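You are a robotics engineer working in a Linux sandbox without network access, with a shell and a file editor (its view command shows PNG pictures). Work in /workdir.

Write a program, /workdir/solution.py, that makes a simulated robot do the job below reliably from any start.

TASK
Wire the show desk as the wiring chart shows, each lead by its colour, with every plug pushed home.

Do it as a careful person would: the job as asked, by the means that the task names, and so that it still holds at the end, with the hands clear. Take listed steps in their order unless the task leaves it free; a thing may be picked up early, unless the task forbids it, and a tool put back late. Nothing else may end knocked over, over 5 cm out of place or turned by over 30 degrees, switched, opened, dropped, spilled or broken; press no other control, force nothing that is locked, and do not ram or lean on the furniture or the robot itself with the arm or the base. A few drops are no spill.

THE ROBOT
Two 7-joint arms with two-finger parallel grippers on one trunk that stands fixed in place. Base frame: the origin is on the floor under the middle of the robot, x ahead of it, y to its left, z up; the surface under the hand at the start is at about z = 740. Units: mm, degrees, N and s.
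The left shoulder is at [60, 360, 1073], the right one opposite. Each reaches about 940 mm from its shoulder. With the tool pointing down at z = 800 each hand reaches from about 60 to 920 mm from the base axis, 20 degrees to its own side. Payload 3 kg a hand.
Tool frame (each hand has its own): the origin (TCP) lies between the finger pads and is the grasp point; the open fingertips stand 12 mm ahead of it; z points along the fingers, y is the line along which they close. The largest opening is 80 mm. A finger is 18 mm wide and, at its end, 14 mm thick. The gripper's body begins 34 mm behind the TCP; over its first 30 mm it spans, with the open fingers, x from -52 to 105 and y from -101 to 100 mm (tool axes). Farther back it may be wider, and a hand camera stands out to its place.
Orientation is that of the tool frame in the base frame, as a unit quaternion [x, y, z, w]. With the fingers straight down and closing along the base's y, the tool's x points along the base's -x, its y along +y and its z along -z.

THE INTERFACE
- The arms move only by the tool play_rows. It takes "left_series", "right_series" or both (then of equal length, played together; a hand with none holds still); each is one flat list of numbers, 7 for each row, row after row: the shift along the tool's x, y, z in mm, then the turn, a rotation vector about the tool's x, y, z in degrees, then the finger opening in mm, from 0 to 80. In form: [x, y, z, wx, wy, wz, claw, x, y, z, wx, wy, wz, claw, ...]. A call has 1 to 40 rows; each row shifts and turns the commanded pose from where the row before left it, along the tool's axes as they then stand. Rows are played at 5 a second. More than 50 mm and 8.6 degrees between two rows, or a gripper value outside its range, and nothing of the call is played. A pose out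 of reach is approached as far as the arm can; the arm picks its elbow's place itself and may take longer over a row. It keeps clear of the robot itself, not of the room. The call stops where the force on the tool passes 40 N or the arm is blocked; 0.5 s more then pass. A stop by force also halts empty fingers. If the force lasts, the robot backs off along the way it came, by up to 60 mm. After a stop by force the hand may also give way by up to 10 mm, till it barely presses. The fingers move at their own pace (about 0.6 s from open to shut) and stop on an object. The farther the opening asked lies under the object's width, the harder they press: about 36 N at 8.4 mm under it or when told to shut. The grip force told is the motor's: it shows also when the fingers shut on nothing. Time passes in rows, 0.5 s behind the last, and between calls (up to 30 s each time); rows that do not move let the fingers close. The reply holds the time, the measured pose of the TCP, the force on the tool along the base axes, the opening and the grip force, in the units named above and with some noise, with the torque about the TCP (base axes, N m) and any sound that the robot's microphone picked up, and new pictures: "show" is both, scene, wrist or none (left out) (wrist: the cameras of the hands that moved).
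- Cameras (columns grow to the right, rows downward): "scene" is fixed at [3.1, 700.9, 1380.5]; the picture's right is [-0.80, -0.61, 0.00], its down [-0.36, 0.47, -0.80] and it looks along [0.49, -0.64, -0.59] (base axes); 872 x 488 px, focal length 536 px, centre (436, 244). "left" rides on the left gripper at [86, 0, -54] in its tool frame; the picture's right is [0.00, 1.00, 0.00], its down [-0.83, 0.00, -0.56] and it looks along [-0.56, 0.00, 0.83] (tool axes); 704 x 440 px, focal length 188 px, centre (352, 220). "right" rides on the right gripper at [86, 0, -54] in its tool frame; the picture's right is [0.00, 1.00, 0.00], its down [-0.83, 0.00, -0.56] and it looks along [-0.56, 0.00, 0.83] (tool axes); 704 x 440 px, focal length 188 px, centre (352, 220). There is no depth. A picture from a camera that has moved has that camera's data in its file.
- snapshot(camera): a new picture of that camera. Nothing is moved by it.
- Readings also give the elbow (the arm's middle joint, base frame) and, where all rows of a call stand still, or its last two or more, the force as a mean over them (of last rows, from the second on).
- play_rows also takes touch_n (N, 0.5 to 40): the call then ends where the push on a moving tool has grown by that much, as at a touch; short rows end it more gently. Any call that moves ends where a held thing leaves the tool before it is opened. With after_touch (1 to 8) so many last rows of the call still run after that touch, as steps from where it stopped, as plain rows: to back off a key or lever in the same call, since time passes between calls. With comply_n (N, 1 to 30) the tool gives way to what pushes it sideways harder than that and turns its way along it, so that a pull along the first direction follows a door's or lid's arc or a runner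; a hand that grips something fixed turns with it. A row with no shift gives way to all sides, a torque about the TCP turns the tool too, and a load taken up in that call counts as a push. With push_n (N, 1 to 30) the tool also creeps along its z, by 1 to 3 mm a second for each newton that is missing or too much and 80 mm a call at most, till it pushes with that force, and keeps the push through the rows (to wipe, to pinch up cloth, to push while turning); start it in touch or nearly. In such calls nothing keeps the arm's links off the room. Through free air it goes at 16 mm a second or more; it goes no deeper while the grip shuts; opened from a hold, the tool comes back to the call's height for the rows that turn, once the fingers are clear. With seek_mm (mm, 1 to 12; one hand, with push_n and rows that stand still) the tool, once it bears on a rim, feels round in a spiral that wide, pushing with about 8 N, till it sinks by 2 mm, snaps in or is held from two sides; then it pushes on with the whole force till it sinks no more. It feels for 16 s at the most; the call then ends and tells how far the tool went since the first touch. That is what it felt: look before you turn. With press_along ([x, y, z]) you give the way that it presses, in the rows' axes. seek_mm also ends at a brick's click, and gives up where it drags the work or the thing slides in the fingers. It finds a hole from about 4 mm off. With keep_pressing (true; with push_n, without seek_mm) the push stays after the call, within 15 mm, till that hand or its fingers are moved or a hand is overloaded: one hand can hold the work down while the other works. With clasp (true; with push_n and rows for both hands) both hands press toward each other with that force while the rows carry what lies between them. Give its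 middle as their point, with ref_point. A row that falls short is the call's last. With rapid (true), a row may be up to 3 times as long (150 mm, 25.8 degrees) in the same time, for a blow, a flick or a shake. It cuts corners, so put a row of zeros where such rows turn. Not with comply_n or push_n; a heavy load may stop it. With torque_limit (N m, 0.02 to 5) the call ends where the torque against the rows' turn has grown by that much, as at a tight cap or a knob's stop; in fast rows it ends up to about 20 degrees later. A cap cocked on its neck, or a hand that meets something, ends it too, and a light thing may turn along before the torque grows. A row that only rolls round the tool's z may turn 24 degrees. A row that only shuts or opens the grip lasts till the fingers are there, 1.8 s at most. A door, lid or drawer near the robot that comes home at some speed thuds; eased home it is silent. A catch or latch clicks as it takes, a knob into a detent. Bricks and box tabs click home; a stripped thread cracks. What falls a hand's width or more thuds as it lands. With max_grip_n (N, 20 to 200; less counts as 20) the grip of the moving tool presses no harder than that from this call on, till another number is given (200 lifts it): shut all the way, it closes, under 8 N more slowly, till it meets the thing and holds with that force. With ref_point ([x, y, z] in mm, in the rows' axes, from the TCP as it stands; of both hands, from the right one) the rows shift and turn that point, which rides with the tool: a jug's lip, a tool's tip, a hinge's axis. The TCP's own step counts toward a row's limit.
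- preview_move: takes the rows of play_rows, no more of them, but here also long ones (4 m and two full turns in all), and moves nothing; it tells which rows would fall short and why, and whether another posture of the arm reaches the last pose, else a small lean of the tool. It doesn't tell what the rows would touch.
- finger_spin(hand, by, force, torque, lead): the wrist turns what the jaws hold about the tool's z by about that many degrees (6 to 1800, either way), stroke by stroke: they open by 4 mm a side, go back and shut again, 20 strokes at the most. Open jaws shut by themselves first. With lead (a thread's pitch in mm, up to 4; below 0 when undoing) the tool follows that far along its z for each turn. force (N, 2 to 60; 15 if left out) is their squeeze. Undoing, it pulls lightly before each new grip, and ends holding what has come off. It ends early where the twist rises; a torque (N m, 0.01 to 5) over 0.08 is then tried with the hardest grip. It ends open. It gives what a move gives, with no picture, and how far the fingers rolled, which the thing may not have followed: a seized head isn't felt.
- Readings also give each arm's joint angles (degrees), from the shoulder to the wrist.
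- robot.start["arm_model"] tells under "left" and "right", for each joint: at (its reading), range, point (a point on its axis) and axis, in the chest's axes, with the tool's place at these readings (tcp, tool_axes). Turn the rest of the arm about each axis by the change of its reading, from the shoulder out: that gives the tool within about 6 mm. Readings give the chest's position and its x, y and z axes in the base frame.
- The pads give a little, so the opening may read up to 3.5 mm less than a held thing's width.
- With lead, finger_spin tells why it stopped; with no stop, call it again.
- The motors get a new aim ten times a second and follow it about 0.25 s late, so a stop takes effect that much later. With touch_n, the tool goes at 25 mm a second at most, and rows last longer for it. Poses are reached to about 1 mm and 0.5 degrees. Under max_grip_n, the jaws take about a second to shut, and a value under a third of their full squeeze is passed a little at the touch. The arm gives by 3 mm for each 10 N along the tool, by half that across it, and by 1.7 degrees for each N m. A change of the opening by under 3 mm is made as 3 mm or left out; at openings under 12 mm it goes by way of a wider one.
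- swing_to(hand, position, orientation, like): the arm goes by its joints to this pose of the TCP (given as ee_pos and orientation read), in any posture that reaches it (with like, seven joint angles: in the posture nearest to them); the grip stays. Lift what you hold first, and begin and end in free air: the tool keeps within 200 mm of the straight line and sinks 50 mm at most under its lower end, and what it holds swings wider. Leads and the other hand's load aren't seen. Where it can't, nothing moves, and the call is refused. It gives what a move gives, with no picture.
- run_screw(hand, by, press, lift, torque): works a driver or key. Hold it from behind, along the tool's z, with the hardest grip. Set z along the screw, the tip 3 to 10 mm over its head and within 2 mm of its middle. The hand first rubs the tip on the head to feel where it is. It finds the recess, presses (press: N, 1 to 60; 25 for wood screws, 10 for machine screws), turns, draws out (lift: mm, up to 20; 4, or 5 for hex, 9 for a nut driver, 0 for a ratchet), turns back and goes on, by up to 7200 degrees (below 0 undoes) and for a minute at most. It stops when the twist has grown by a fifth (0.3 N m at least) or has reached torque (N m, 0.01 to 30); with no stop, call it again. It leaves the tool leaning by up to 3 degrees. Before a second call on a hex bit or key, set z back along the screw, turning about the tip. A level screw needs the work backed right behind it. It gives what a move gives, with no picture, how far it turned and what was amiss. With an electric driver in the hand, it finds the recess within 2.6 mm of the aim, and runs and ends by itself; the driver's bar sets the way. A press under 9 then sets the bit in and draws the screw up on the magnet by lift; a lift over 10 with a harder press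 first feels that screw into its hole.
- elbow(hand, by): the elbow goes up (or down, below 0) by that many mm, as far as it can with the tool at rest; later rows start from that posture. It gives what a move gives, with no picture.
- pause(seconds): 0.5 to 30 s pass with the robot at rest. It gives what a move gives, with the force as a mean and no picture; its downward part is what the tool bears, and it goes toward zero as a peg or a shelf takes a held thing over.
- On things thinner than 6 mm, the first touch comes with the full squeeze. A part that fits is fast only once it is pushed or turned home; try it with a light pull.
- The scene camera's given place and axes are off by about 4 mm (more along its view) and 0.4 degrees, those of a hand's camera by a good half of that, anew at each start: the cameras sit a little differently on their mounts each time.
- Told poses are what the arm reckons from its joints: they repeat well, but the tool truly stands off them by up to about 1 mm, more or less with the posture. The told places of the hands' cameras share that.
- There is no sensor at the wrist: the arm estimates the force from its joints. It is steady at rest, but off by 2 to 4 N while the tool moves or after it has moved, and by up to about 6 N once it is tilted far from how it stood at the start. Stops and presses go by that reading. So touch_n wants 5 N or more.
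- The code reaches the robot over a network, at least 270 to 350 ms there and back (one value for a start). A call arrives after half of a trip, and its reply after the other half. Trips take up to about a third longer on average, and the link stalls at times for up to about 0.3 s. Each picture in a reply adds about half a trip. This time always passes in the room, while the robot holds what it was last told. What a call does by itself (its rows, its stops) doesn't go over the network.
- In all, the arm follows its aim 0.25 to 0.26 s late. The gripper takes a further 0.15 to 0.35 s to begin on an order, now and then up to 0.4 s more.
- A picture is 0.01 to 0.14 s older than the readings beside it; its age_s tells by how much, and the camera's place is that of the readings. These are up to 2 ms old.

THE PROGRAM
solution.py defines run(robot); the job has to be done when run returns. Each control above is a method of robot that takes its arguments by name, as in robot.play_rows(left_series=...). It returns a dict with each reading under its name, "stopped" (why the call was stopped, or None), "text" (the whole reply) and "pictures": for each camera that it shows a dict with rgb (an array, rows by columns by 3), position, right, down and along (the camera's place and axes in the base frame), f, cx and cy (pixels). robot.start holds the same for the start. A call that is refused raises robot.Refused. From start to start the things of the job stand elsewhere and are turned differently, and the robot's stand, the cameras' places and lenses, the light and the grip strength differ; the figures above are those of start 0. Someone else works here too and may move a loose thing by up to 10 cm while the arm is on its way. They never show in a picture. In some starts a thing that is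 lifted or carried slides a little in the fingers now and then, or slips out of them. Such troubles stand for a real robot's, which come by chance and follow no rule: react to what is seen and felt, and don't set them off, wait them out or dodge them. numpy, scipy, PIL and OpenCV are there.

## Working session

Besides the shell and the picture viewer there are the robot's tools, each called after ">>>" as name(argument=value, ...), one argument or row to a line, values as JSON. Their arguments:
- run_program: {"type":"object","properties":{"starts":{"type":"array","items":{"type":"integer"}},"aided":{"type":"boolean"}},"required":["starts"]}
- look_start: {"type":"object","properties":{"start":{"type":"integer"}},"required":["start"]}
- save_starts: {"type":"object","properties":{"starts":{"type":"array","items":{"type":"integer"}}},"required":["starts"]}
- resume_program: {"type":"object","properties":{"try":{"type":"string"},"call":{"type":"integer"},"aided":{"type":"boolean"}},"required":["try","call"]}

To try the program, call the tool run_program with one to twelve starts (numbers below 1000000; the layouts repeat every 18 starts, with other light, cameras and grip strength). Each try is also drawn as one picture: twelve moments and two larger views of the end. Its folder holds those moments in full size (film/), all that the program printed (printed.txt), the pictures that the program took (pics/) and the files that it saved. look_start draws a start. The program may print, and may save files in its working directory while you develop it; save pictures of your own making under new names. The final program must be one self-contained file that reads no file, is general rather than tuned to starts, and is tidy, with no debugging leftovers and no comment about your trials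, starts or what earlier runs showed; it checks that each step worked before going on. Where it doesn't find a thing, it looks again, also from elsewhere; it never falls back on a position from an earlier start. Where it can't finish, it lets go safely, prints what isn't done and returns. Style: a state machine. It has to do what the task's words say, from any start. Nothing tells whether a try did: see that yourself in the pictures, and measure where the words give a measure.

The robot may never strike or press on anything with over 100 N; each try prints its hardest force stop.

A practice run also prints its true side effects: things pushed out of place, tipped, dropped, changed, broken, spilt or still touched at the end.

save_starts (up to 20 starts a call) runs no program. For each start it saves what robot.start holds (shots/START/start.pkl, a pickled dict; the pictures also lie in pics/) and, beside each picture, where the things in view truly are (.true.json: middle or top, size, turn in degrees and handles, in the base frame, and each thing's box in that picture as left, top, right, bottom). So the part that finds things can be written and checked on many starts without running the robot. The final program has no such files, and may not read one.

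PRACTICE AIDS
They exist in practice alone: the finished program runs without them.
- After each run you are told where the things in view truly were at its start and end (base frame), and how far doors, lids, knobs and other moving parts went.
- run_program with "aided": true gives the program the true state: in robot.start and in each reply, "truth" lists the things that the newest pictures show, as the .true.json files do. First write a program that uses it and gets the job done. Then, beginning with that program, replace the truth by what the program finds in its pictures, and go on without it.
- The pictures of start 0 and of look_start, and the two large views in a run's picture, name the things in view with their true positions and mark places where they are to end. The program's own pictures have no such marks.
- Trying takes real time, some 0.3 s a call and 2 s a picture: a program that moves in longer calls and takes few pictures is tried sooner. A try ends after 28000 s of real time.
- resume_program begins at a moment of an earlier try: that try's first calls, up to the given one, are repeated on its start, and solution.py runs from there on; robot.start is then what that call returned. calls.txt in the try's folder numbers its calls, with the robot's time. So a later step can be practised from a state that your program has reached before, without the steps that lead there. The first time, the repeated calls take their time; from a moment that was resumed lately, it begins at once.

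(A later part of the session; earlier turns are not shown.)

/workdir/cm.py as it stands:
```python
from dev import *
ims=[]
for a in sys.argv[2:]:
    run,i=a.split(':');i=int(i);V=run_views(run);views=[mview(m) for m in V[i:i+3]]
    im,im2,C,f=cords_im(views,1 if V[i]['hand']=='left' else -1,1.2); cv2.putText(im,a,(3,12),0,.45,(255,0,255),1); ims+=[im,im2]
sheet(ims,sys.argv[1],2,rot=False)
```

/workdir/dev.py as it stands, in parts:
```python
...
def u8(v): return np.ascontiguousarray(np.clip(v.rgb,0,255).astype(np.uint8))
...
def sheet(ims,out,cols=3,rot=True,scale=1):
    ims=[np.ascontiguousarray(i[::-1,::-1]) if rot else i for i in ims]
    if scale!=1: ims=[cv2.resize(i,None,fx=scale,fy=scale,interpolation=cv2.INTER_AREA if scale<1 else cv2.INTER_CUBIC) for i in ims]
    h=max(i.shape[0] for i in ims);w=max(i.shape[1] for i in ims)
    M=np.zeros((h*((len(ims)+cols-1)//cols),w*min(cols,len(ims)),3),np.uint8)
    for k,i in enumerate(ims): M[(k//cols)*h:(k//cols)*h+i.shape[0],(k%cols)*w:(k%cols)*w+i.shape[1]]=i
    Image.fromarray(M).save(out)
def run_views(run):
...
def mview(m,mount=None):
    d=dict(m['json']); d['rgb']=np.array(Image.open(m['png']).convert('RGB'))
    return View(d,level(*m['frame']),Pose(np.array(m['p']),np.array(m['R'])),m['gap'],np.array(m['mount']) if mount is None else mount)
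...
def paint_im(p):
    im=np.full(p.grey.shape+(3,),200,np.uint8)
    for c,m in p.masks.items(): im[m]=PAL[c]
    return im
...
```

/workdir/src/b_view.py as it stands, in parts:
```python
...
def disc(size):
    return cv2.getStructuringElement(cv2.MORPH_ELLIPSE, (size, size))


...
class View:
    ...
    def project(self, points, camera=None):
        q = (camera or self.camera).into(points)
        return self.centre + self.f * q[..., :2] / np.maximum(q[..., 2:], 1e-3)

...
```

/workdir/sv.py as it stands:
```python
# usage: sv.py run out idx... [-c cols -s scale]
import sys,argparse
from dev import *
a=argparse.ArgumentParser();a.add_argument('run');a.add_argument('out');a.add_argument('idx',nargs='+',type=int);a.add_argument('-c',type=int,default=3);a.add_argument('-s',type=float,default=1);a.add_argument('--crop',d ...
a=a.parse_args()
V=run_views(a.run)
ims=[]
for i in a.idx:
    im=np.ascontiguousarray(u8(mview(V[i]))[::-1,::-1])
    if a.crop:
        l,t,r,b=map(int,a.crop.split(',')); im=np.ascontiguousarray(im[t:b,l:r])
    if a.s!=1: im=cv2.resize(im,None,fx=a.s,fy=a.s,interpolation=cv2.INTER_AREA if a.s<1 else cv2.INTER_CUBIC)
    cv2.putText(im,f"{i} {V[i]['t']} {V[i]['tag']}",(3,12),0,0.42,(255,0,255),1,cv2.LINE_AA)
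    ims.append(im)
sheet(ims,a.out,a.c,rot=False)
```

```bash
cd /workdir && grep -v -e 'fit hover' -e '-> survey$' runs/006_start14/log.txt | sed -e 's/ cpu [0-9.]*//' -e 's/stopped in row 10 (\(left\|right\) hand)//' | tail -n +18 | cut -c1-200
```

```text
134.4 push tcp [ -16.6 -176.8   41.3] yaw 0.1 tilt 7.9 gap 16.2 standoff 0.1 -> let_go
144.4 survey v33 Om(-47,-164,7.0,-17,0.85) Od= Km(-103,-14,6.4,4,1.00) Kd(-99,-74,6.6,4,1.00) Bm(-177,-254,7.5,-31,0.93) Bd(-208,-305,7.3,-34,0.94) | ora-0.1/1.00/1.00 -> choose
144.4 choose Km try1 at [-106.3  -14.5   14.3] yaw 4 tilt 8 gap 22 cost 0.00 | Ym:X Gm:0.3 Gd:0.3 Rd:X -> pick
155.3 pick tcp [-106.2  -14.6   14.4] yaw 3.7 tilt 8.1 gap 11.7 -> lift
     fit hand [-0.1  0.1  2.6] [  0.  -14.6   0.4] m 0.89 v 37
159.2 carry -> lay_down
164.6 lay_down tcp [-101.8  -14.4   15.1] yaw 0.0 tilt 8.1 gap 11.7 -> let_go
173.7 survey v38 Om(-47,-164,7.5,-17,0.86) Od= Km(-99,-15,6.8,-3,1.00) Kd(-85,-84,7.2,-13,1.00) Bm(-177,-254,8.0,-31,0.91) Bd(-208,-305,7.9,-34,0.91) | ora-0.4/0.99/1.00 bla-8.4/0.02/0.00 -> choose
173.7 choose Bd try1 at [-210.2 -303.3   15.1] yaw -34 tilt 8 gap 30 cost 0.00 | Ym:X Gm:0.3 Gd:0.3 Rd:X Om:0.3 -> pick
183.5 pick tcp [-210.2 -303.1   15.3] yaw -34.0 tilt 8.1 gap 20.1 -> lift
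     fit hand [ 0.1 -0.1 -1.1] [ 0.   1.6 -0.1] m 0.93 v 42
     fit hand [-0.  -0.2 -0.2] [-0.5 -2.   0.1] m 0.84 v 43
     ! 199.2 [ -15.7 -357.2   41.2] F [-1.5, 1.6, -0.1] gap 20.1 ['the right : [7.5, 0.1, 0.1]', 'heard: snap', ': sank; ']
199.2 push tcp [ -15.7 -357.2   41.2] yaw 0.2 tilt 5.5 gap 20.1 standoff -1.1 -> let_go
208.5 survey v44 Om(-47,-164,6.5,-17,0.86) Od= Km(-98,-14,5.7,-3,1.00) Kd(-85,-83,6.2,-13,1.00) Bm(-151,-239,6.6,51,0.92) Bd= | ora+0.3/1.00/1.00 bla-9.1/0.02/0.00 blu+0.2/1.00/1.00 -> choose
208.5 choose Bm try1 at [-153.3 -241.2   14.3] yaw 51 tilt 8 gap 30 cost 0.00 | Ym:X Gm:0.3 Gd:0.3 Rd:X Om:X -> pick
219.0 pick tcp [-153.5 -241.6   14.3] yaw 50.7 tilt 7.9 gap 20.1 -> lift
     fit hand [ 0.3 -0.3  0.1] [0.3 2.3 0.6] m 0.89 v 48
     fit hand [-0.   0.1 -0.2] [-0.4 -2.1 -0.3] m 0.83 v 49
     ! 234.0 [-17.2 -99.9  40.8] F [0.6, 1.4, -2.9] gap 20.1 ['the right : [7.2, 0.0, 0.3]', 'heard: snap', ': sank; ']
234.0 push tcp [-17.2 -99.9  40.8] yaw -0.2 tilt 5.4 gap 20.1 standoff -0.1 -> let_go
244.2 survey v50 Om(-47,-164,6.6,-17,0.84) Od= Km(-98,-14,6.1,-4,1.00) Kd(-85,-84,6.4,-13,1.00) Bm= Bd= | ora+0.0/1.00/1.00 bla-10.9/0.06/0.00 blu-0.1/1.00/1.00 blu+0.1/1.00/1.00 -> choose
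244.2 choose Kd try1 at [-88.  -82.9  14.3] yaw -19 tilt 8 gap 24 cost 0.10 | Ym:X Gm:0.3 Gd:0.3 Rd:X Kd:0.1 -> pick
254.5 pick tcp [-87.4 -82.8  14.6] yaw -19.1 tilt 7.9 gap 11.7 -> lift
     fit hand [ 0.1 -0.2  0.6] [-0.   0.5 -0.3] m 0.95 v 54
     fit hand [-0.3  1.4  0.9] [ -0.  -16.2   1.3] m 0.63 v 55
262.2 line_up -> lay_down
270.1 lay_down tcp [-103.2  -64.1   14.9] yaw 0.3 tilt 7.8 gap 11.7 -> let_go
280.4 survey v56 Om(-45,-164,7.2,-17,0.85) Od= Km(-97,-21,6.3,19,1.00) Kd(-99,-64,6.5,15,1.00) Bm= Bd= | ora+0.0/1.00/1.00 bla-10.6/0.05/0.00 bla-6.7/0.10/0.05 blu+0.1/1.00/1.00 blu+0.1/0.99/1.00 -> c
280.4 choose Km try2 at [-99.8 -21.8  14.3] yaw 19 tilt 8 gap 22 cost 0.00 | Ym:X Gm:0.3 Gd:0.3 Rd:X Om:X -> pick
291.0 pick tcp [-100.3  -22.3   14.6] yaw 19.2 tilt 8.0 gap 11.7 -> lift
     fit hand [-0.  -0.2  2.7] [ -0.1 -17.1   0.7] m 0.88 v 60
294.6 carry -> lay_down
300.0 lay_down tcp [-103.4  -21.4   14.8] yaw 0.3 tilt 7.9 gap 11.7 -> let_go
310.3 survey v61 Om(-46,-164,6.9,-17,0.83) Od= Km(-99,-22,6.3,-4,1.00) Kd(-77,-73,6.5,-5,1.00) Bm= Bd= | ora-0.2/1.00/1.00 bla+1.1/0.10/0.02 bla+1.9/0.17/0.09 blu-0.1/1.00/1.00 blu-0.2/1.00/1.00 -> ch
310.3 choose Km try3 at [-102.1  -21.6   14.3] yaw -4 tilt 8 gap 22 cost 0.00 | Ym:X Gm:0.3 Gd:0.3 Rd:X Om:0.3 -> pick
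320.6 pick tcp [-102.7  -21.4   15.2] yaw -3.2 tilt 8.1 gap 11.7 -> lift
     fit hand [-0.1 -0.   2.9] [  0.  -17.6   0.5] m 0.82 v 65
324.2 carry -> lay_down
     ! 329.8 [-104.2  -21.9   15.1] F [-0.1, 2.9, 0.1] gap 11.7 ["stopped in row 7 (right hand): the force on the tool changed by as much as was asked; the commanded pose now lies on the row's lin"]
329.8 lay_down tcp [-104.2  -21.9   15.1] yaw 0.3 tilt 8.3 gap 11.7 -> let_go
340.5 survey v66 Om(-46,-164,7.3,-17,0.86) Od= Km(-100,-23,6.6,-3,0.99) Kd(-77,-75,7.0,-5,1.00) Bm= Bd= | ora-0.1/1.00/1.00 bla-10.6/0.05/0.00 bla+1.7/0.17/0.08 blu-0.0/1.00/1.00 blu-0.0/1.00/1.00 -> 
340.5 choose Kd try2 at [-79.6 -74.9  14.3] yaw -5 tilt 8 gap 18 cost 0.08 | Ym:X Gm:0.3 Gd:0.3 Rd:X Om:X Kd:0.1 -> pick
350.5 pick tcp [-80.1 -74.5  14.5] yaw -4.9 tilt 7.8 gap 11.7 -> lift
     fit hand [ 0.1 -0.4 -0.2] [0.  0.2 0.2] m 0.88 v 70
     fit hand [-0.2  1.2  1.5] [ -0.  -12.5   4.3] m 0.72 v 71
358.4 line_up -> lay_down
366.3 lay_down tcp [-103.1  -76.7   14.6] yaw 0.0 tilt 7.8 gap 11.7 -> let_go
375.6 survey v72 Om(-42,-163,6.9,-17,0.83) Od= Km(-98,-26,5.9,20,1.00) Kd(-98,-77,6.2,14,1.00) Bm= Bd= | ora-0.2/1.00/1.00 bla+0.9/0.09/0.03 bla-0.1/0.20/0.05 blu-0.1/1.00/1.00 blu-0.2/1.00/1.00 -> ch
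375.6 choose Km try4 at [-100.9  -27.1   14.3] yaw 20 tilt 8 gap 22 cost 0.00 | Ym:X Gm:0.3 Gd:0.3 Rd:X Om:X -> pick
386.3 pick tcp [-100.9  -27.6   14.2] yaw 20.1 tilt 7.8 gap 11.7 -> lift
     fit hand [ 0.  -0.2  3.3] [  0.  -17.7   0.3] m 0.89 v 76
389.9 carry -> lay_down
395.2 lay_down tcp [-103.   -26.9   14.2] yaw -0.1 tilt 7.6 gap 11.7 -> let_go
405.5 survey v77 Om(-42,-163,7.2,-17,0.84) Od= Km(-99,-28,6.6,-4,1.00) Kd(-79,-84,7.1,-8,0.99) Bm= Bd= | ora-0.1/1.00/1.00 bla-5.6/0.03/0.00 bla+1.8/0.18/0.03 blu-0.2/1.00/1.00 blu-0.3/0.94/1.00 -> ch
405.5 choose Kd try3 at [-86.4 -83.5  14.3] yaw -20 tilt 8 gap 23 cost 0.38 | Ym:X Gm:0.3 Gd:0.3 Rd:X Om:X Kd:0.4 -> pick
415.8 pick tcp [-87.2 -83.5  14.8] yaw -19.9 tilt 7.4 gap 12.0 -> lift
     fit hand [-0.1  0.1 -0.6] [ 0.  -0.2  0.3] m 0.83 v 81
     fit hand [-0.1  0.2  0.5] [-0.  -5.   0.8] m 0.54 v 82
423.6 line_up -> lay_down
430.3 lay_down tcp [-123.  -268.1   14.5] yaw -0.1 tilt 7.5 gap 12.0 -> let_go
441.5 survey v83 Om(-41,-163,6.8,-17,0.85) Od= Km(-90,-28,6.6,44,1.00) Kd(-116,-269,7.4,-10,1.00) Bm= Bd= | ora-0.0/1.00/1.00 bla-8.0/0.02/0.00 bla+2.0/0.16/0.04 blu+0.1/1.00/1.00 blu+0.0/1.00/1.00 ->
453.8 survey v86 Ym(-46,176,6.9,39,0.99) Yd(-82,223,6.8,38,0.99) Gm(-92,279,7.5,5,1.00) Gd(-98,339,7.2,4,1.00) Rm= Rd(-70,134,8.1,8,1.00) | red+0.8/1.00/1.00 -> choose
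446.6 choose Km try5 at [-92.6 -30.   14.3] yaw 44 tilt 8 gap 22 cost 0.00 | Ym:X Gm:X Gd:X Rd:X Om:X -> pick
470.1 pick tcp [-94.2 -29.5  14.3] yaw 44.0 tilt 7.8 gap 11.7 -> lift
     fit hand [-0.1 -0.1  2.7] [ -0.  -19.    0.3] m 0.89 v 90
474.3 carry -> lay_down
479.6 lay_down tcp [-103.6  -28.2   15.1] yaw 0.0 tilt 7.7 gap 11.7 -> let_go
490.3 survey v91 Om(-42,-163,7.4,-17,0.84) Od= Km(-98,-28,6.7,17,1.00) Kd(-112,-265,9.0,-51,1.00) Bm= Bd= | ora-0.3/1.00/1.00 bla-7.9/0.01/0.00 bla+1.7/0.15/0.08 blu-0.2/1.00/1.00 blu-0.3/0.99/1.00 ->
490.3 choose Kd try4 at [-113.6 -263.    15.6] yaw -51 tilt 8 gap 22 cost 0.00 | Ym:X Gm:X Gd:X Rd:X Om:X -> pick
500.1 pick tcp [-114.2 -263.    15.8] yaw -50.9 tilt 7.5 gap 11.7 -> lift
     fit hand [ 0.  -0.1 -1.9] [0.  0.2 0.4] m 0.33 v 95
504.4 carry -> lay_down
509.7 lay_down tcp [-104.8 -265.3   16. ] yaw -0.1 tilt 7.6 gap 11.7 -> let_go
520.0 survey v96 Om(-41,-163,6.7,-17,0.85) Od= Km(-96,-31,6.0,48,1.00) Kd(-101,-267,7.5,-4,1.00) Bm= Bd= | ora-0.1/1.00/1.00 bla+1.4/0.13/0.06 bla+2.0/0.18/0.03 blu+0.1/1.00/1.00 blu+0.2/1.00/1.00 -> 
520.0 choose Kd try5 at [-104.1 -266.3   14.3] yaw -4 tilt 8 gap 22 cost 0.00 | Ym:X Gm:X Gd:X Rd:X Om:X -> pick
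529.8 pick tcp [-104.9 -266.3   14.4] yaw -4.5 tilt 7.7 gap 11.7 -> lift
     fit hand [0.  0.1 0.1] [-0.   1.5 -0.2] m 0.84 v 100
     fit hand [-0.  -0.1 -0.3] [ 0.  -1.9 -0.2] m 0.60 v 101
536.4 line_up -> lay_down
543.1 lay_down tcp [-104.9 -266.6   15.1] yaw -0.2 tilt 7.6 gap 11.7 -> let_go
553.3 survey v102 Om(-41,-163,6.8,-17,0.83) Od= Km(-96,-32,6.1,48,1.00) Kd(-100,-268,7.6,-5,1.00) Bm= Bd= | ora+0.1/1.00/1.00 bla-10.1/0.06/0.00 bla+2.7/0.14/0.08 blu+0.3/1.00/1.00 blu+0.2/1.00/1.00 -
553.3 choose Km try6 at [-97.9 -33.8  14.3] yaw 48 tilt 8 gap 22 cost 0.00 | Ym:X Gm:X Gd:X Rd:X Om:X -> pick
563.3 pick tcp [-98.2 -34.   14.4] yaw 48.2 tilt 7.9 gap 11.7 -> lift
     fit hand [0. 0. 0.] [0. 0. 0.] m 0.00 v 106
567.6 carry -> lay_down
572.9 lay_down tcp [-103.6  -31.9   15.5] yaw -0.0 tilt 7.8 gap 11.7 -> let_go
583.3 survey v107 Om(-41,-163,7.1,-17,0.83) Od= Km(-64,128,4.4,-164,0.79) Kd(-99,-31,6.4,17,1.00) Bm= Bd= | ora-0.2/0.99/1.00 bla+1.1/0.09/0.02 bla+1.2/0.17/0.06 blu+0.1/1.00/1.00 blu+0.0/0.99/1.00 ->
583.3 choose Kd try6 at [-101.4  -32.4   14.3] yaw 17 tilt 8 gap 22 cost 0.00 | Ym:X Gm:X Gd:X Rd:X Om:X Km:X -> pick
593.9 pick tcp [-101.5  -32.9   14.9] yaw 16.3 tilt 7.5 gap 11.7 -> lift
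     fit hand [ 0.  -0.1  0.2] [-0.   0.4  0.3] m 0.90 v 111
     fit hand [-0.1  0.4  1. ] [-0.  -2.4  0.9] m 0.50 v 112
602.4 line_up -> lay_down
610.7 lay_down tcp [-102.9  -32.6   15.9] yaw -0.1 tilt 7.9 gap 11.7 -> let_go
620.2 survey v113 Om(-42,-163,7.3,-17,0.84) Od= Km(-90,-33,6.4,37,1.00) Kd(-82,-279,8.1,-32,0.95) Bm= Bd= | ora-0.3/0.99/1.00 bla-6.9/0.03/0.00 bla+1.9/0.18/0.13 blu-0.0/1.00/1.00 blu-0.2/0.99/1.00 ->
620.2 choose Km try7 at [-92.1 -34.7  14.3] yaw 37 tilt 8 gap 22 cost 0.00 | Ym:X Gm:X Gd:X Rd:X Om:X -> pick
630.6 pick tcp [-91.6 -34.8  14.7] yaw 37.0 tilt 7.8 gap 11.7 -> lift
     fit hand [-0.1 -0.   2.6] [ -0.  -13.5   0.3] m 1.00 v 117
634.6 carry -> lay_down
639.9 lay_down tcp [-103.2  -34.    16.2] yaw -0.1 tilt 7.7 gap 11.7 -> let_go
650.3 survey v118 Om(-42,-163,6.8,-17,0.84) Od= Km(-97,-32,5.9,23,1.00) Kd(-80,-275,8.0,-48,0.99) Bm= Bd= | ora-0.3/1.00/1.00 bla-11.4/0.06/0.05 bla+1.7/0.16/0.10 blu-0.1/1.00/1.00 blu-0.2/1.00/1.00 -
650.3 choose Kd try7 at [ -84.9 -269.8   14.6] yaw -42 tilt 8 gap 24 cost 0.20 | Ym:X Gm:X Gd:X Rd:X Om:X Kd:0.2 -> pick
660.3 pick tcp [ -84.7 -269.1   14.5] yaw -42.0 tilt 8.0 gap 12.0 -> lift
     fit hand [ 0.  -0.1 -0.8] [-0.   1.2  0.3] m 0.89 v 122
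     fit hand [-0.1  0.6  1.5] [ -0.  -10.2   4.9] m 0.75 v 123
     ! 682.5 [ -12.8 -266.1   42.5] F [-0.7, 2.2, 2.4] gap 11.7 ['the right : [16.1, 1.3, 3.9]', ': sank; ']
683.5 push tcp [ -12.8 -266.1   42.5] yaw -2.3 tilt -5.6 gap 11.7 standoff -7.0 -> let_go
692.6 survey v124 Om(-40,-163,6.9,-16,0.86) Od= Km(-95,-34,6.4,44,1.00) Kd(-18,-267,34.1,-2,0.94) Bm= Bd= | ora-0.0/1.00/1.00 bla-7.9/0.02/0.00 bla-3.9/0.94/0.74 blu+0.2/1.00/1.00 blu+0.0/1.00/1.00 ->
692.6 choose Kd try8 at [ -20.9 -267.    40.7] yaw -2 tilt 8 gap 22 cost 0.00 | Ym:X Gm:X Gd:X Rd:X Om:X -> pick
701.6 pick tcp [ -20.4 -266.7   41.3] yaw -1.8 tilt 7.9 gap 12.0 -> push
     ! 711.7 [  -9.3 -266.7   40.2] F [1.9, 1.6, 2.0] gap 11.7 ['the right : [11.3, -0.3, -1.2]', 'heard: snap', ': sank; ']
711.7 push tcp [  -9.3 -266.7   40.2] yaw -1.2 tilt 3.3 gap 11.7 standoff -6.6 -> let_go
721.8 survey v128 Om(-39,-163,6.6,-16,0.84) Od= Km(-95,-34,5.9,44,1.00) Kd= Bm= Bd= | ora+0.0/1.00/1.00 bla-8.1/0.01/0.00 bla+0.0/0.96/0.89 blu+0.1/1.00/1.00 blu-0.1/1.00/1.00 -> choose
721.8 choose Km try8 at [-97.1 -36.   14.3] yaw 44 tilt 8 gap 22 cost 0.00 | Ym:X Gm:X Gd:X Rd:X Om:X -> pick
731.6 pick tcp [-97.1 -35.8  14.7] yaw 44.2 tilt 8.2 gap 11.7 -> lift
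     fit hand [-0.1  0.   2.8] [ -0.1 -16.    1.1] m 0.89 v 132
735.8 carry -> lay_down
741.1 lay_down tcp [-101.5  -34.1   14.9] yaw 0.3 tilt 8.1 gap 11.7 -> let_go
750.3 survey v133 Om(-23,-161,6.9,-12,0.75) Od= Km(-75,-41,6.4,43,1.00) Kd= Bm= Bd= | ora-0.1/0.91/1.00 bla-7.5/0.04/0.00 bla-0.2/0.96/0.90 blu-0.1/1.00/1.00 blu-0.1/0.99/1.00 -> choose
750.3 choose Om try1 | Ym:X Gm:X Gd:X Rd:X Om:X -> choose
762.3 survey v136 Ym(-46,176,6.7,39,0.97) Yd(-83,223,6.5,37,1.00) Gm(-93,279,7.1,5,0.99) Gd(-98,339,6.8,5,1.00) Rm= Rd(-71,134,7.8,8,1.00) | red+0.3/1.00/1.00 -> choose
762.3 choose Gm try1 at [-95.7 278.6  14.3] yaw 5 tilt 8 gap 25 cost 0.00 | Ym:X Gd:0.3 Rd:X Om:X -> pick
772.8 pick tcp [-95.5 278.6  15.1] yaw 5.0 tilt 7.9 gap 15.3 -> lift
     fit hand [ 0.1  0.1 -0.2] [-0.4  3.3  0.1] m 0.97 v 140
     fit hand [-0.1  0.1 -0.2] [ 0.4 -0.8  0.2] m 0.97 v 141
     ! 787.0 [-15.5  89.9  40.4] F [-1.3, 0.1, 0.1] gap 15.3 ['the left : [8.7, 0.0, 0.2]', 'heard: snap', ': sank; ']
787.0 push tcp [-15.5  89.9  40.4] yaw 0.1 tilt 8.6 gap 15.3 standoff -1.3 -> let_go
796.6 survey v142 Ym(-46,176,6.0,39,0.99) Yd(-83,223,6.0,37,1.00) Gm= Gd(-94,337,6.4,49,1.00) Rm= Rd(-70,133,7.1,9,1.00) | gre+0.4/1.00/1.00 red+0.7/1.00/1.00 -> choose
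796.6 choose Gd try1 at [-94.4 336.8  14.3] yaw 49 tilt 8 gap 25 cost 0.10 | Ym:X Gd:0.1 Rd:X Om:X -> pick
806.7 pick tcp [-94.8 336.8  14.3] yaw 49.3 tilt 7.9 gap 15.3 -> lift
     fit hand [0.  0.2 0.6] [0.1 1.7 0.1] m 0.95 v 146
     fit hand [-0.2 -0.2 -0.1] [ 0.  -0.6 -0.5] m 0.96 v 147
     ! 819.9 [-13.6 339.2  39.4] F [-0.8, 1.4, 0.3] gap 15.3 ['the left : [9.2, 0.3, 0.0]', 'heard: snap', ': sank; ']
819.9 push tcp [-13.6 339.2  39.4] yaw 0.2 tilt 8.9 gap 15.3 standoff -0.7 -> let_go
828.9 survey v148 Ym(-46,176,6.8,40,1.00) Yd(-83,223,6.6,38,0.99) Gm= Gd= Rm= Rd(-70,134,8.0,9,1.00) | gre+0.1/0.98/1.00 gre+0.2/1.00/1.00 red+0.4/1.00/1.00 -> choose
828.9 choose Yd try1 at [-84.9 221.6  14.3] yaw 38 tilt 8 gap 30 cost 0.00 | Ym:X Rd:X Om:X -> pick
838.7 pick tcp [-85.3 222.3  14.1] yaw 37.5 tilt 8.2 gap 20.1 -> lift
     fit hand [ 0.   0.4 -0.3] [-0.3  0.8  0.1] m 0.98 v 152
     fit hand [-0.2  0.1 -0.1] [ 0.8 -1.3  0.6] m 0.97 v 153
     ! 856.8 [-16.9 385.7  40.5] F [-0.7, 0.4, 1.2] gap 20.1 ['the left : [7.3, 0.5, 0.4]', 'heard: snap', ': sank; ']
856.8 push tcp [-16.9 385.7  40.5] yaw -1.7 tilt 6.6 gap 20.1 standoff 0.4 -> let_go
866.2 survey v154 Ym(-23,174,7.1,19,1.00) Yd= Gm= Gd= Rm= Rd(-60,146,8.4,-13,1.00) | yel+0.0/1.00/1.00 gre+0.0/1.00/1.00 gre-0.0/1.00/1.00 red+0.2/1.00/1.00 -> choose
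866.2 choose Ym try1 | Ym:X Rd:X Om:X -> choose
866.2 choose Rd try1 at [-165.1  141.9   14.3] yaw 23 tilt 8 gap 14 cost 0.66 TUG to [-266.8  100.2   21.3] | Ym:X Rd:X Om:X -> tug
880.8 tug tcp [-266.1  100.4   15.3] yaw 35.3 tilt 8.0 gap 2.7 -> let_go
890.9 survey v157 Ym(-32,138,7.3,1,1.00) Yd= Gm= Gd= Rm= Rd(-71,123,8.5,-21,1.00) | yel-13.3/0.13/0.25 yel-0.2/1.00/1.00 gre-0.1/0.99/1.00 gre-0.2/1.00/1.00 red+0.1/1.00/1.00 red-3.0/0.00/0.00 -> choo
890.9 choose Rd try2 | Ym:X Rd:X Om:X -> choose
902.2 survey v160 Om(-23,-161,7.0,-12,0.74) Od= Km(-75,-40,6.3,43,1.00) Kd= Bm= Bd= | ora-0.0/0.02/0.00 ora-0.2/0.92/1.00 bla-10.0/0.07/0.00 bla-0.3/0.97/0.91 blu+0.0/1.00/1.00 blu-0.1/0.97/1.00 -> ch
902.2 choose Om try2 | Ym:X Rd:X Om:X -> choose
902.2 choose Om try3 | Ym:X Rd:X Om:X -> choose
895.3 choose Rd try3 | Ym:X Rd:X Om:X -> choose
895.3 choose Rd try4 | Ym:X Rd:X Om:X -> choose
907.1 choose Om try4 | Ym:X Rd:X Om:X -> choose
907.1 choose Om try5 | Ym:X Rd:X Om:X -> choose
895.3 choose Rd try5 | Ym:X Rd:X Om:X -> choose
895.3 choose Rd try6 | Ym:X Rd:X Om:X -> choose
907.1 choose Om try6 | Ym:X Rd:X Om:X -> choose
907.1 choose Om try7 | Ym:X Rd:X Om:X -> choose
895.3 choose Rd try7 | Ym:X Rd:X Om:X -> choose
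895.3 choose Rd try8 | Ym:X Rd:X Om:X -> choose
895.3 choose Ym try2 at [-167.6  186.3   14.3] yaw -51 tilt 8 gap 14 cost 0.68 TUG to [-187.7  294.4   21.3] | Ym:X Om:X -> tug
     ! 919.2 [-165.9  200.1   23.5] F [5.8, -2.4, 0.2] gap 3.3 ["stopped in row 4 (left hand): the force on the tool changed by as much as was asked; the commanded pose now lies on the row's line"]
919.2 tug tcp [-165.9  200.1   23.5] yaw -56.2 tilt 8.7 gap 3.3 -> let_go
930.3 survey v163 Ym(-33,144,7.1,-1,1.00) Yd= Gm= Gd= Rm= Rd(-73,131,8.2,-21,1.00) | yel+0.0/0.00/0.00 yel+0.3/1.00/1.00 gre+0.1/1.00/1.00 gre+0.4/1.00/1.00 red+0.6/1.00/1.00 red+0.0/0.00/0.00 -> choo
930.3 choose Ym try3 | Ym:X Om:X -> choose
930.3 choose Ym try4 | Ym:X Om:X -> choose
930.3 choose Ym try5 | Ym:X Om:X -> choose
930.3 choose Ym try6 | Ym:X Om:X -> choose
930.3 choose Ym try7 | Ym:X Om:X -> choose
930.3 choose Ym try8 | Ym:X Om:X -> choose
     ! short 937.4 [ -43.5 -358.5  157.8] [3.  0.4]
941.8 survey v166 Om(-23,-161,6.8,-12,0.77) Od= Km(-75,-41,6.5,43,1.00) Kd= Bm= Bd= | ora+0.0/0.00/0.00 ora-0.5/0.92/1.00 bla-11.1/0.06/0.01 bla-0.3/0.97/0.90 blu-0.2/1.00/1.00 blu-0.2/1.00/1.00 -> ch
941.8 choose Om try8 | Om:X -> choose
941.8 choose -> finish
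946.4 finish -> None
END ['Ym', 'Rd', 'Om', 'Km']
```

```bash
cd /workdir && python3 sv.py 006_start14 v/a.png 37 54 55 71 82 95 101 106 123 -c 3 -s 2 --crop 220,60,484,280 && python3 cm.py v/b.png 006_start14:18 006_start14:154 006_start14:133
```

```text
(no output)
```

View /workdir/v/a.png

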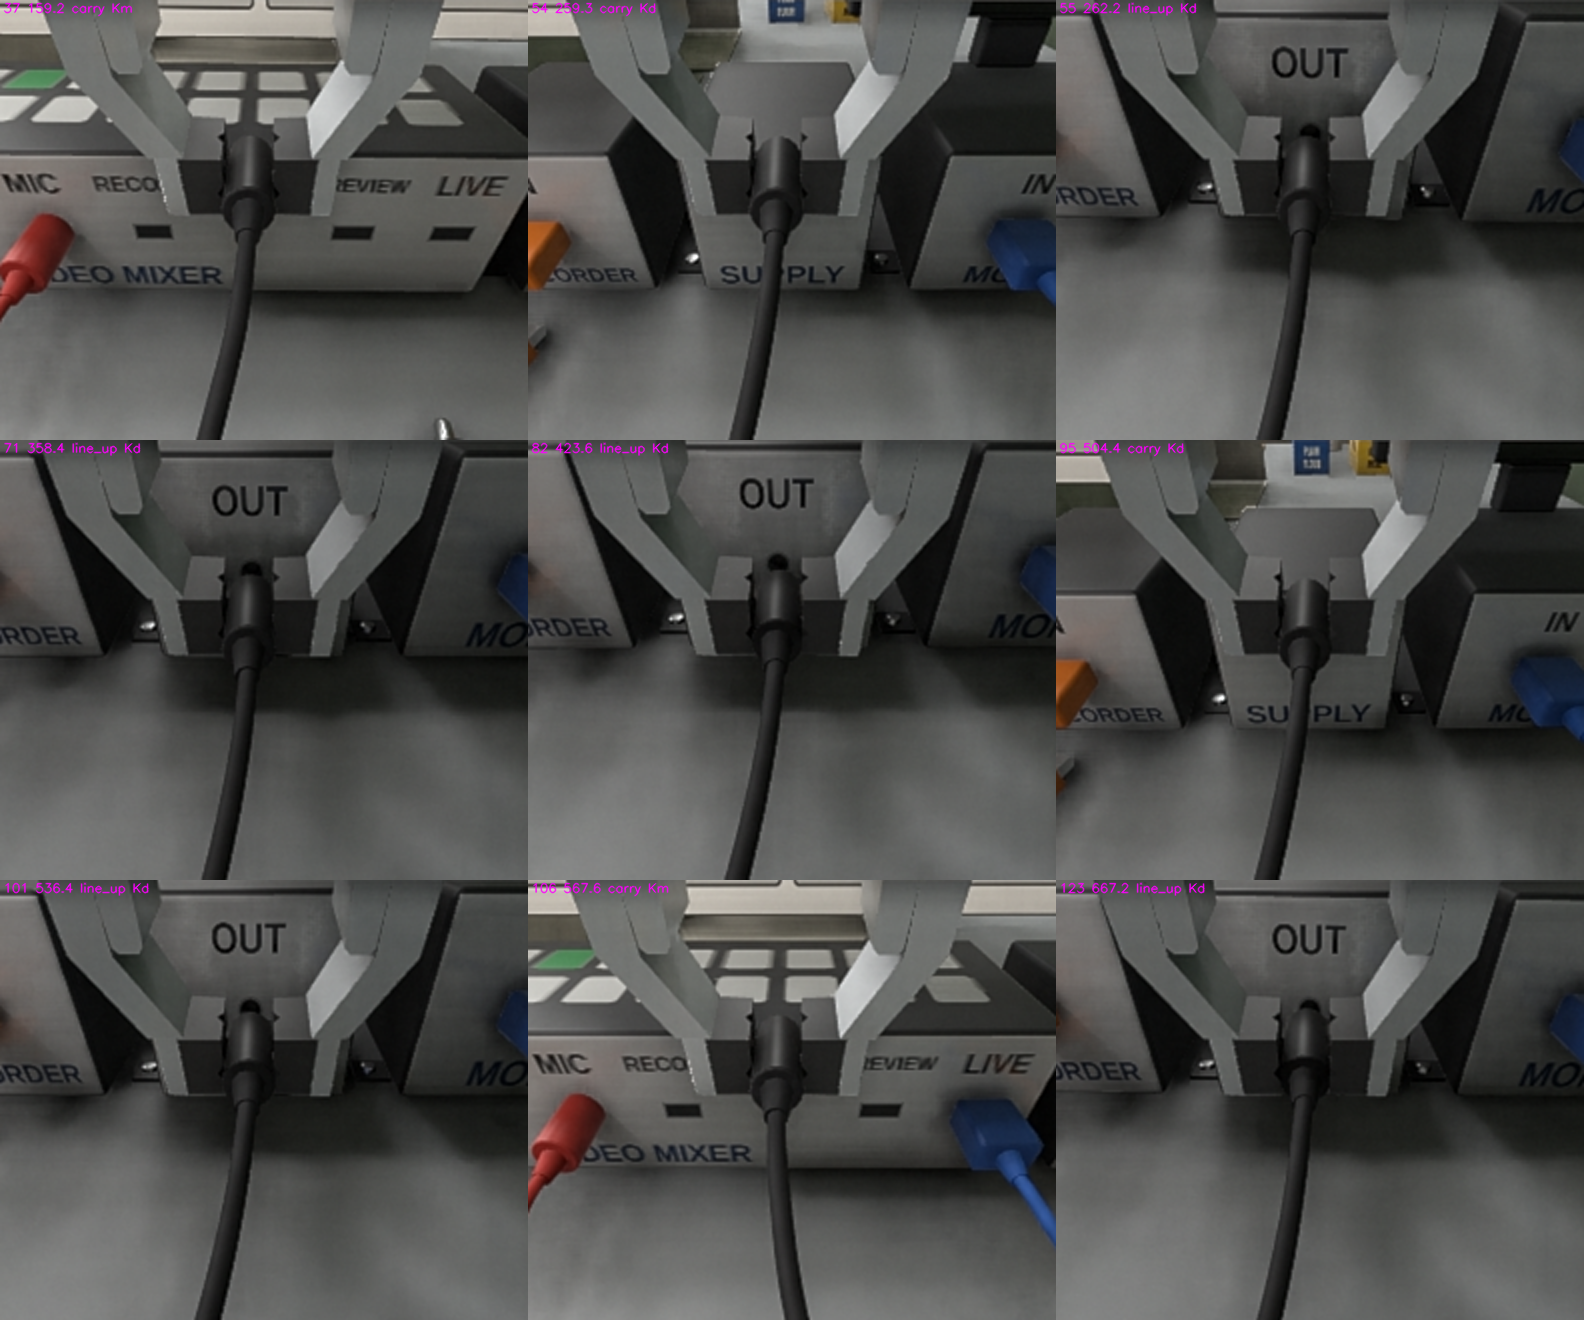

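View /workdir/v/b.png

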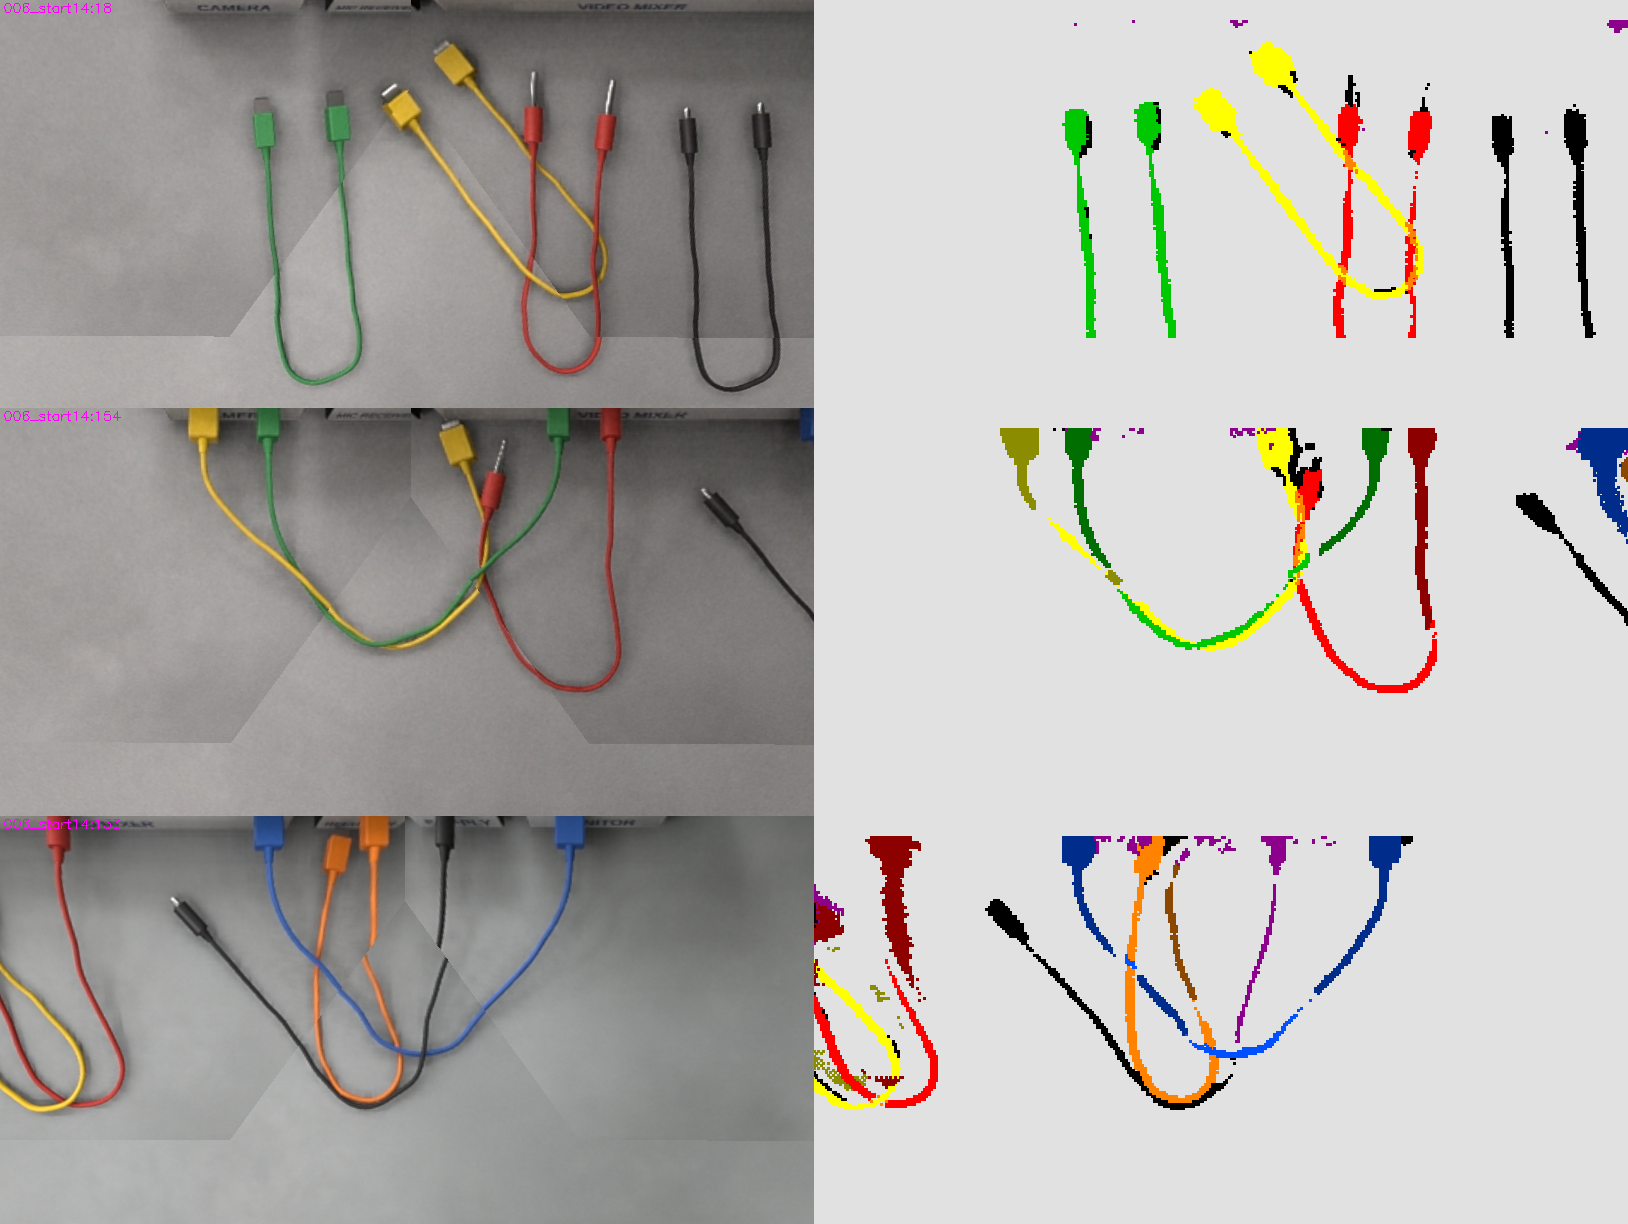

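```bash
cd /workdir && cat > t_blk.py <<'EOF'
from dev import *
ims=[]
for run,i,pt in (('006_start14',19,(-80,300,0)),('006_start14',155,(-45,160,0)),('006_start14',134,(-45,-170,0)),('006_start0',19,(-90,150,0)),('006_start4',16,(-90,-150,0)),('006_start8',16,(-120,-120,0))):
    V=run_views(run); v=mview(V[i]); c=v.project(np.array(pt,float)).astype(int)
    sl=np.s_[max(c[1]-50,0):c[1]+50,c[0]-65:c[0]+65]
    p=v.paint
    ground=cv2.morphologyEx(np.minimum(p.grey,1.15),cv2.MORPH_CLOSE,disc(int(np.clip(45*v.f/v.camera.p[2],25,75))|1))
    rel=p.grey/ground; sat=np.ptp(p.rgb,axis=2)/(p.grey+0.05)
    a=u8(v)[sl]; b=paint_im(p)[sl]
    r=cv2.applyColorMap(np.clip(rel*255,0,255).astype(np.uint8),cv2.COLORMAP_JET)[...,::-1][sl]
    s=cv2.applyColorMap(np.clip(sat*255,0,255).astype(np.uint8),cv2.COLORMAP_JET)[...,::-1][sl]
    ims+=[cv2.resize(np.ascontiguousarray(x),None,fx=3,fy=3,interpolation=cv2.INTER_NEAREST) for x in (a,b,r,s)]
sheet(ims,'v/a.png',4)
EOF
python3 t_blk.py
```

```text
(no output)
```

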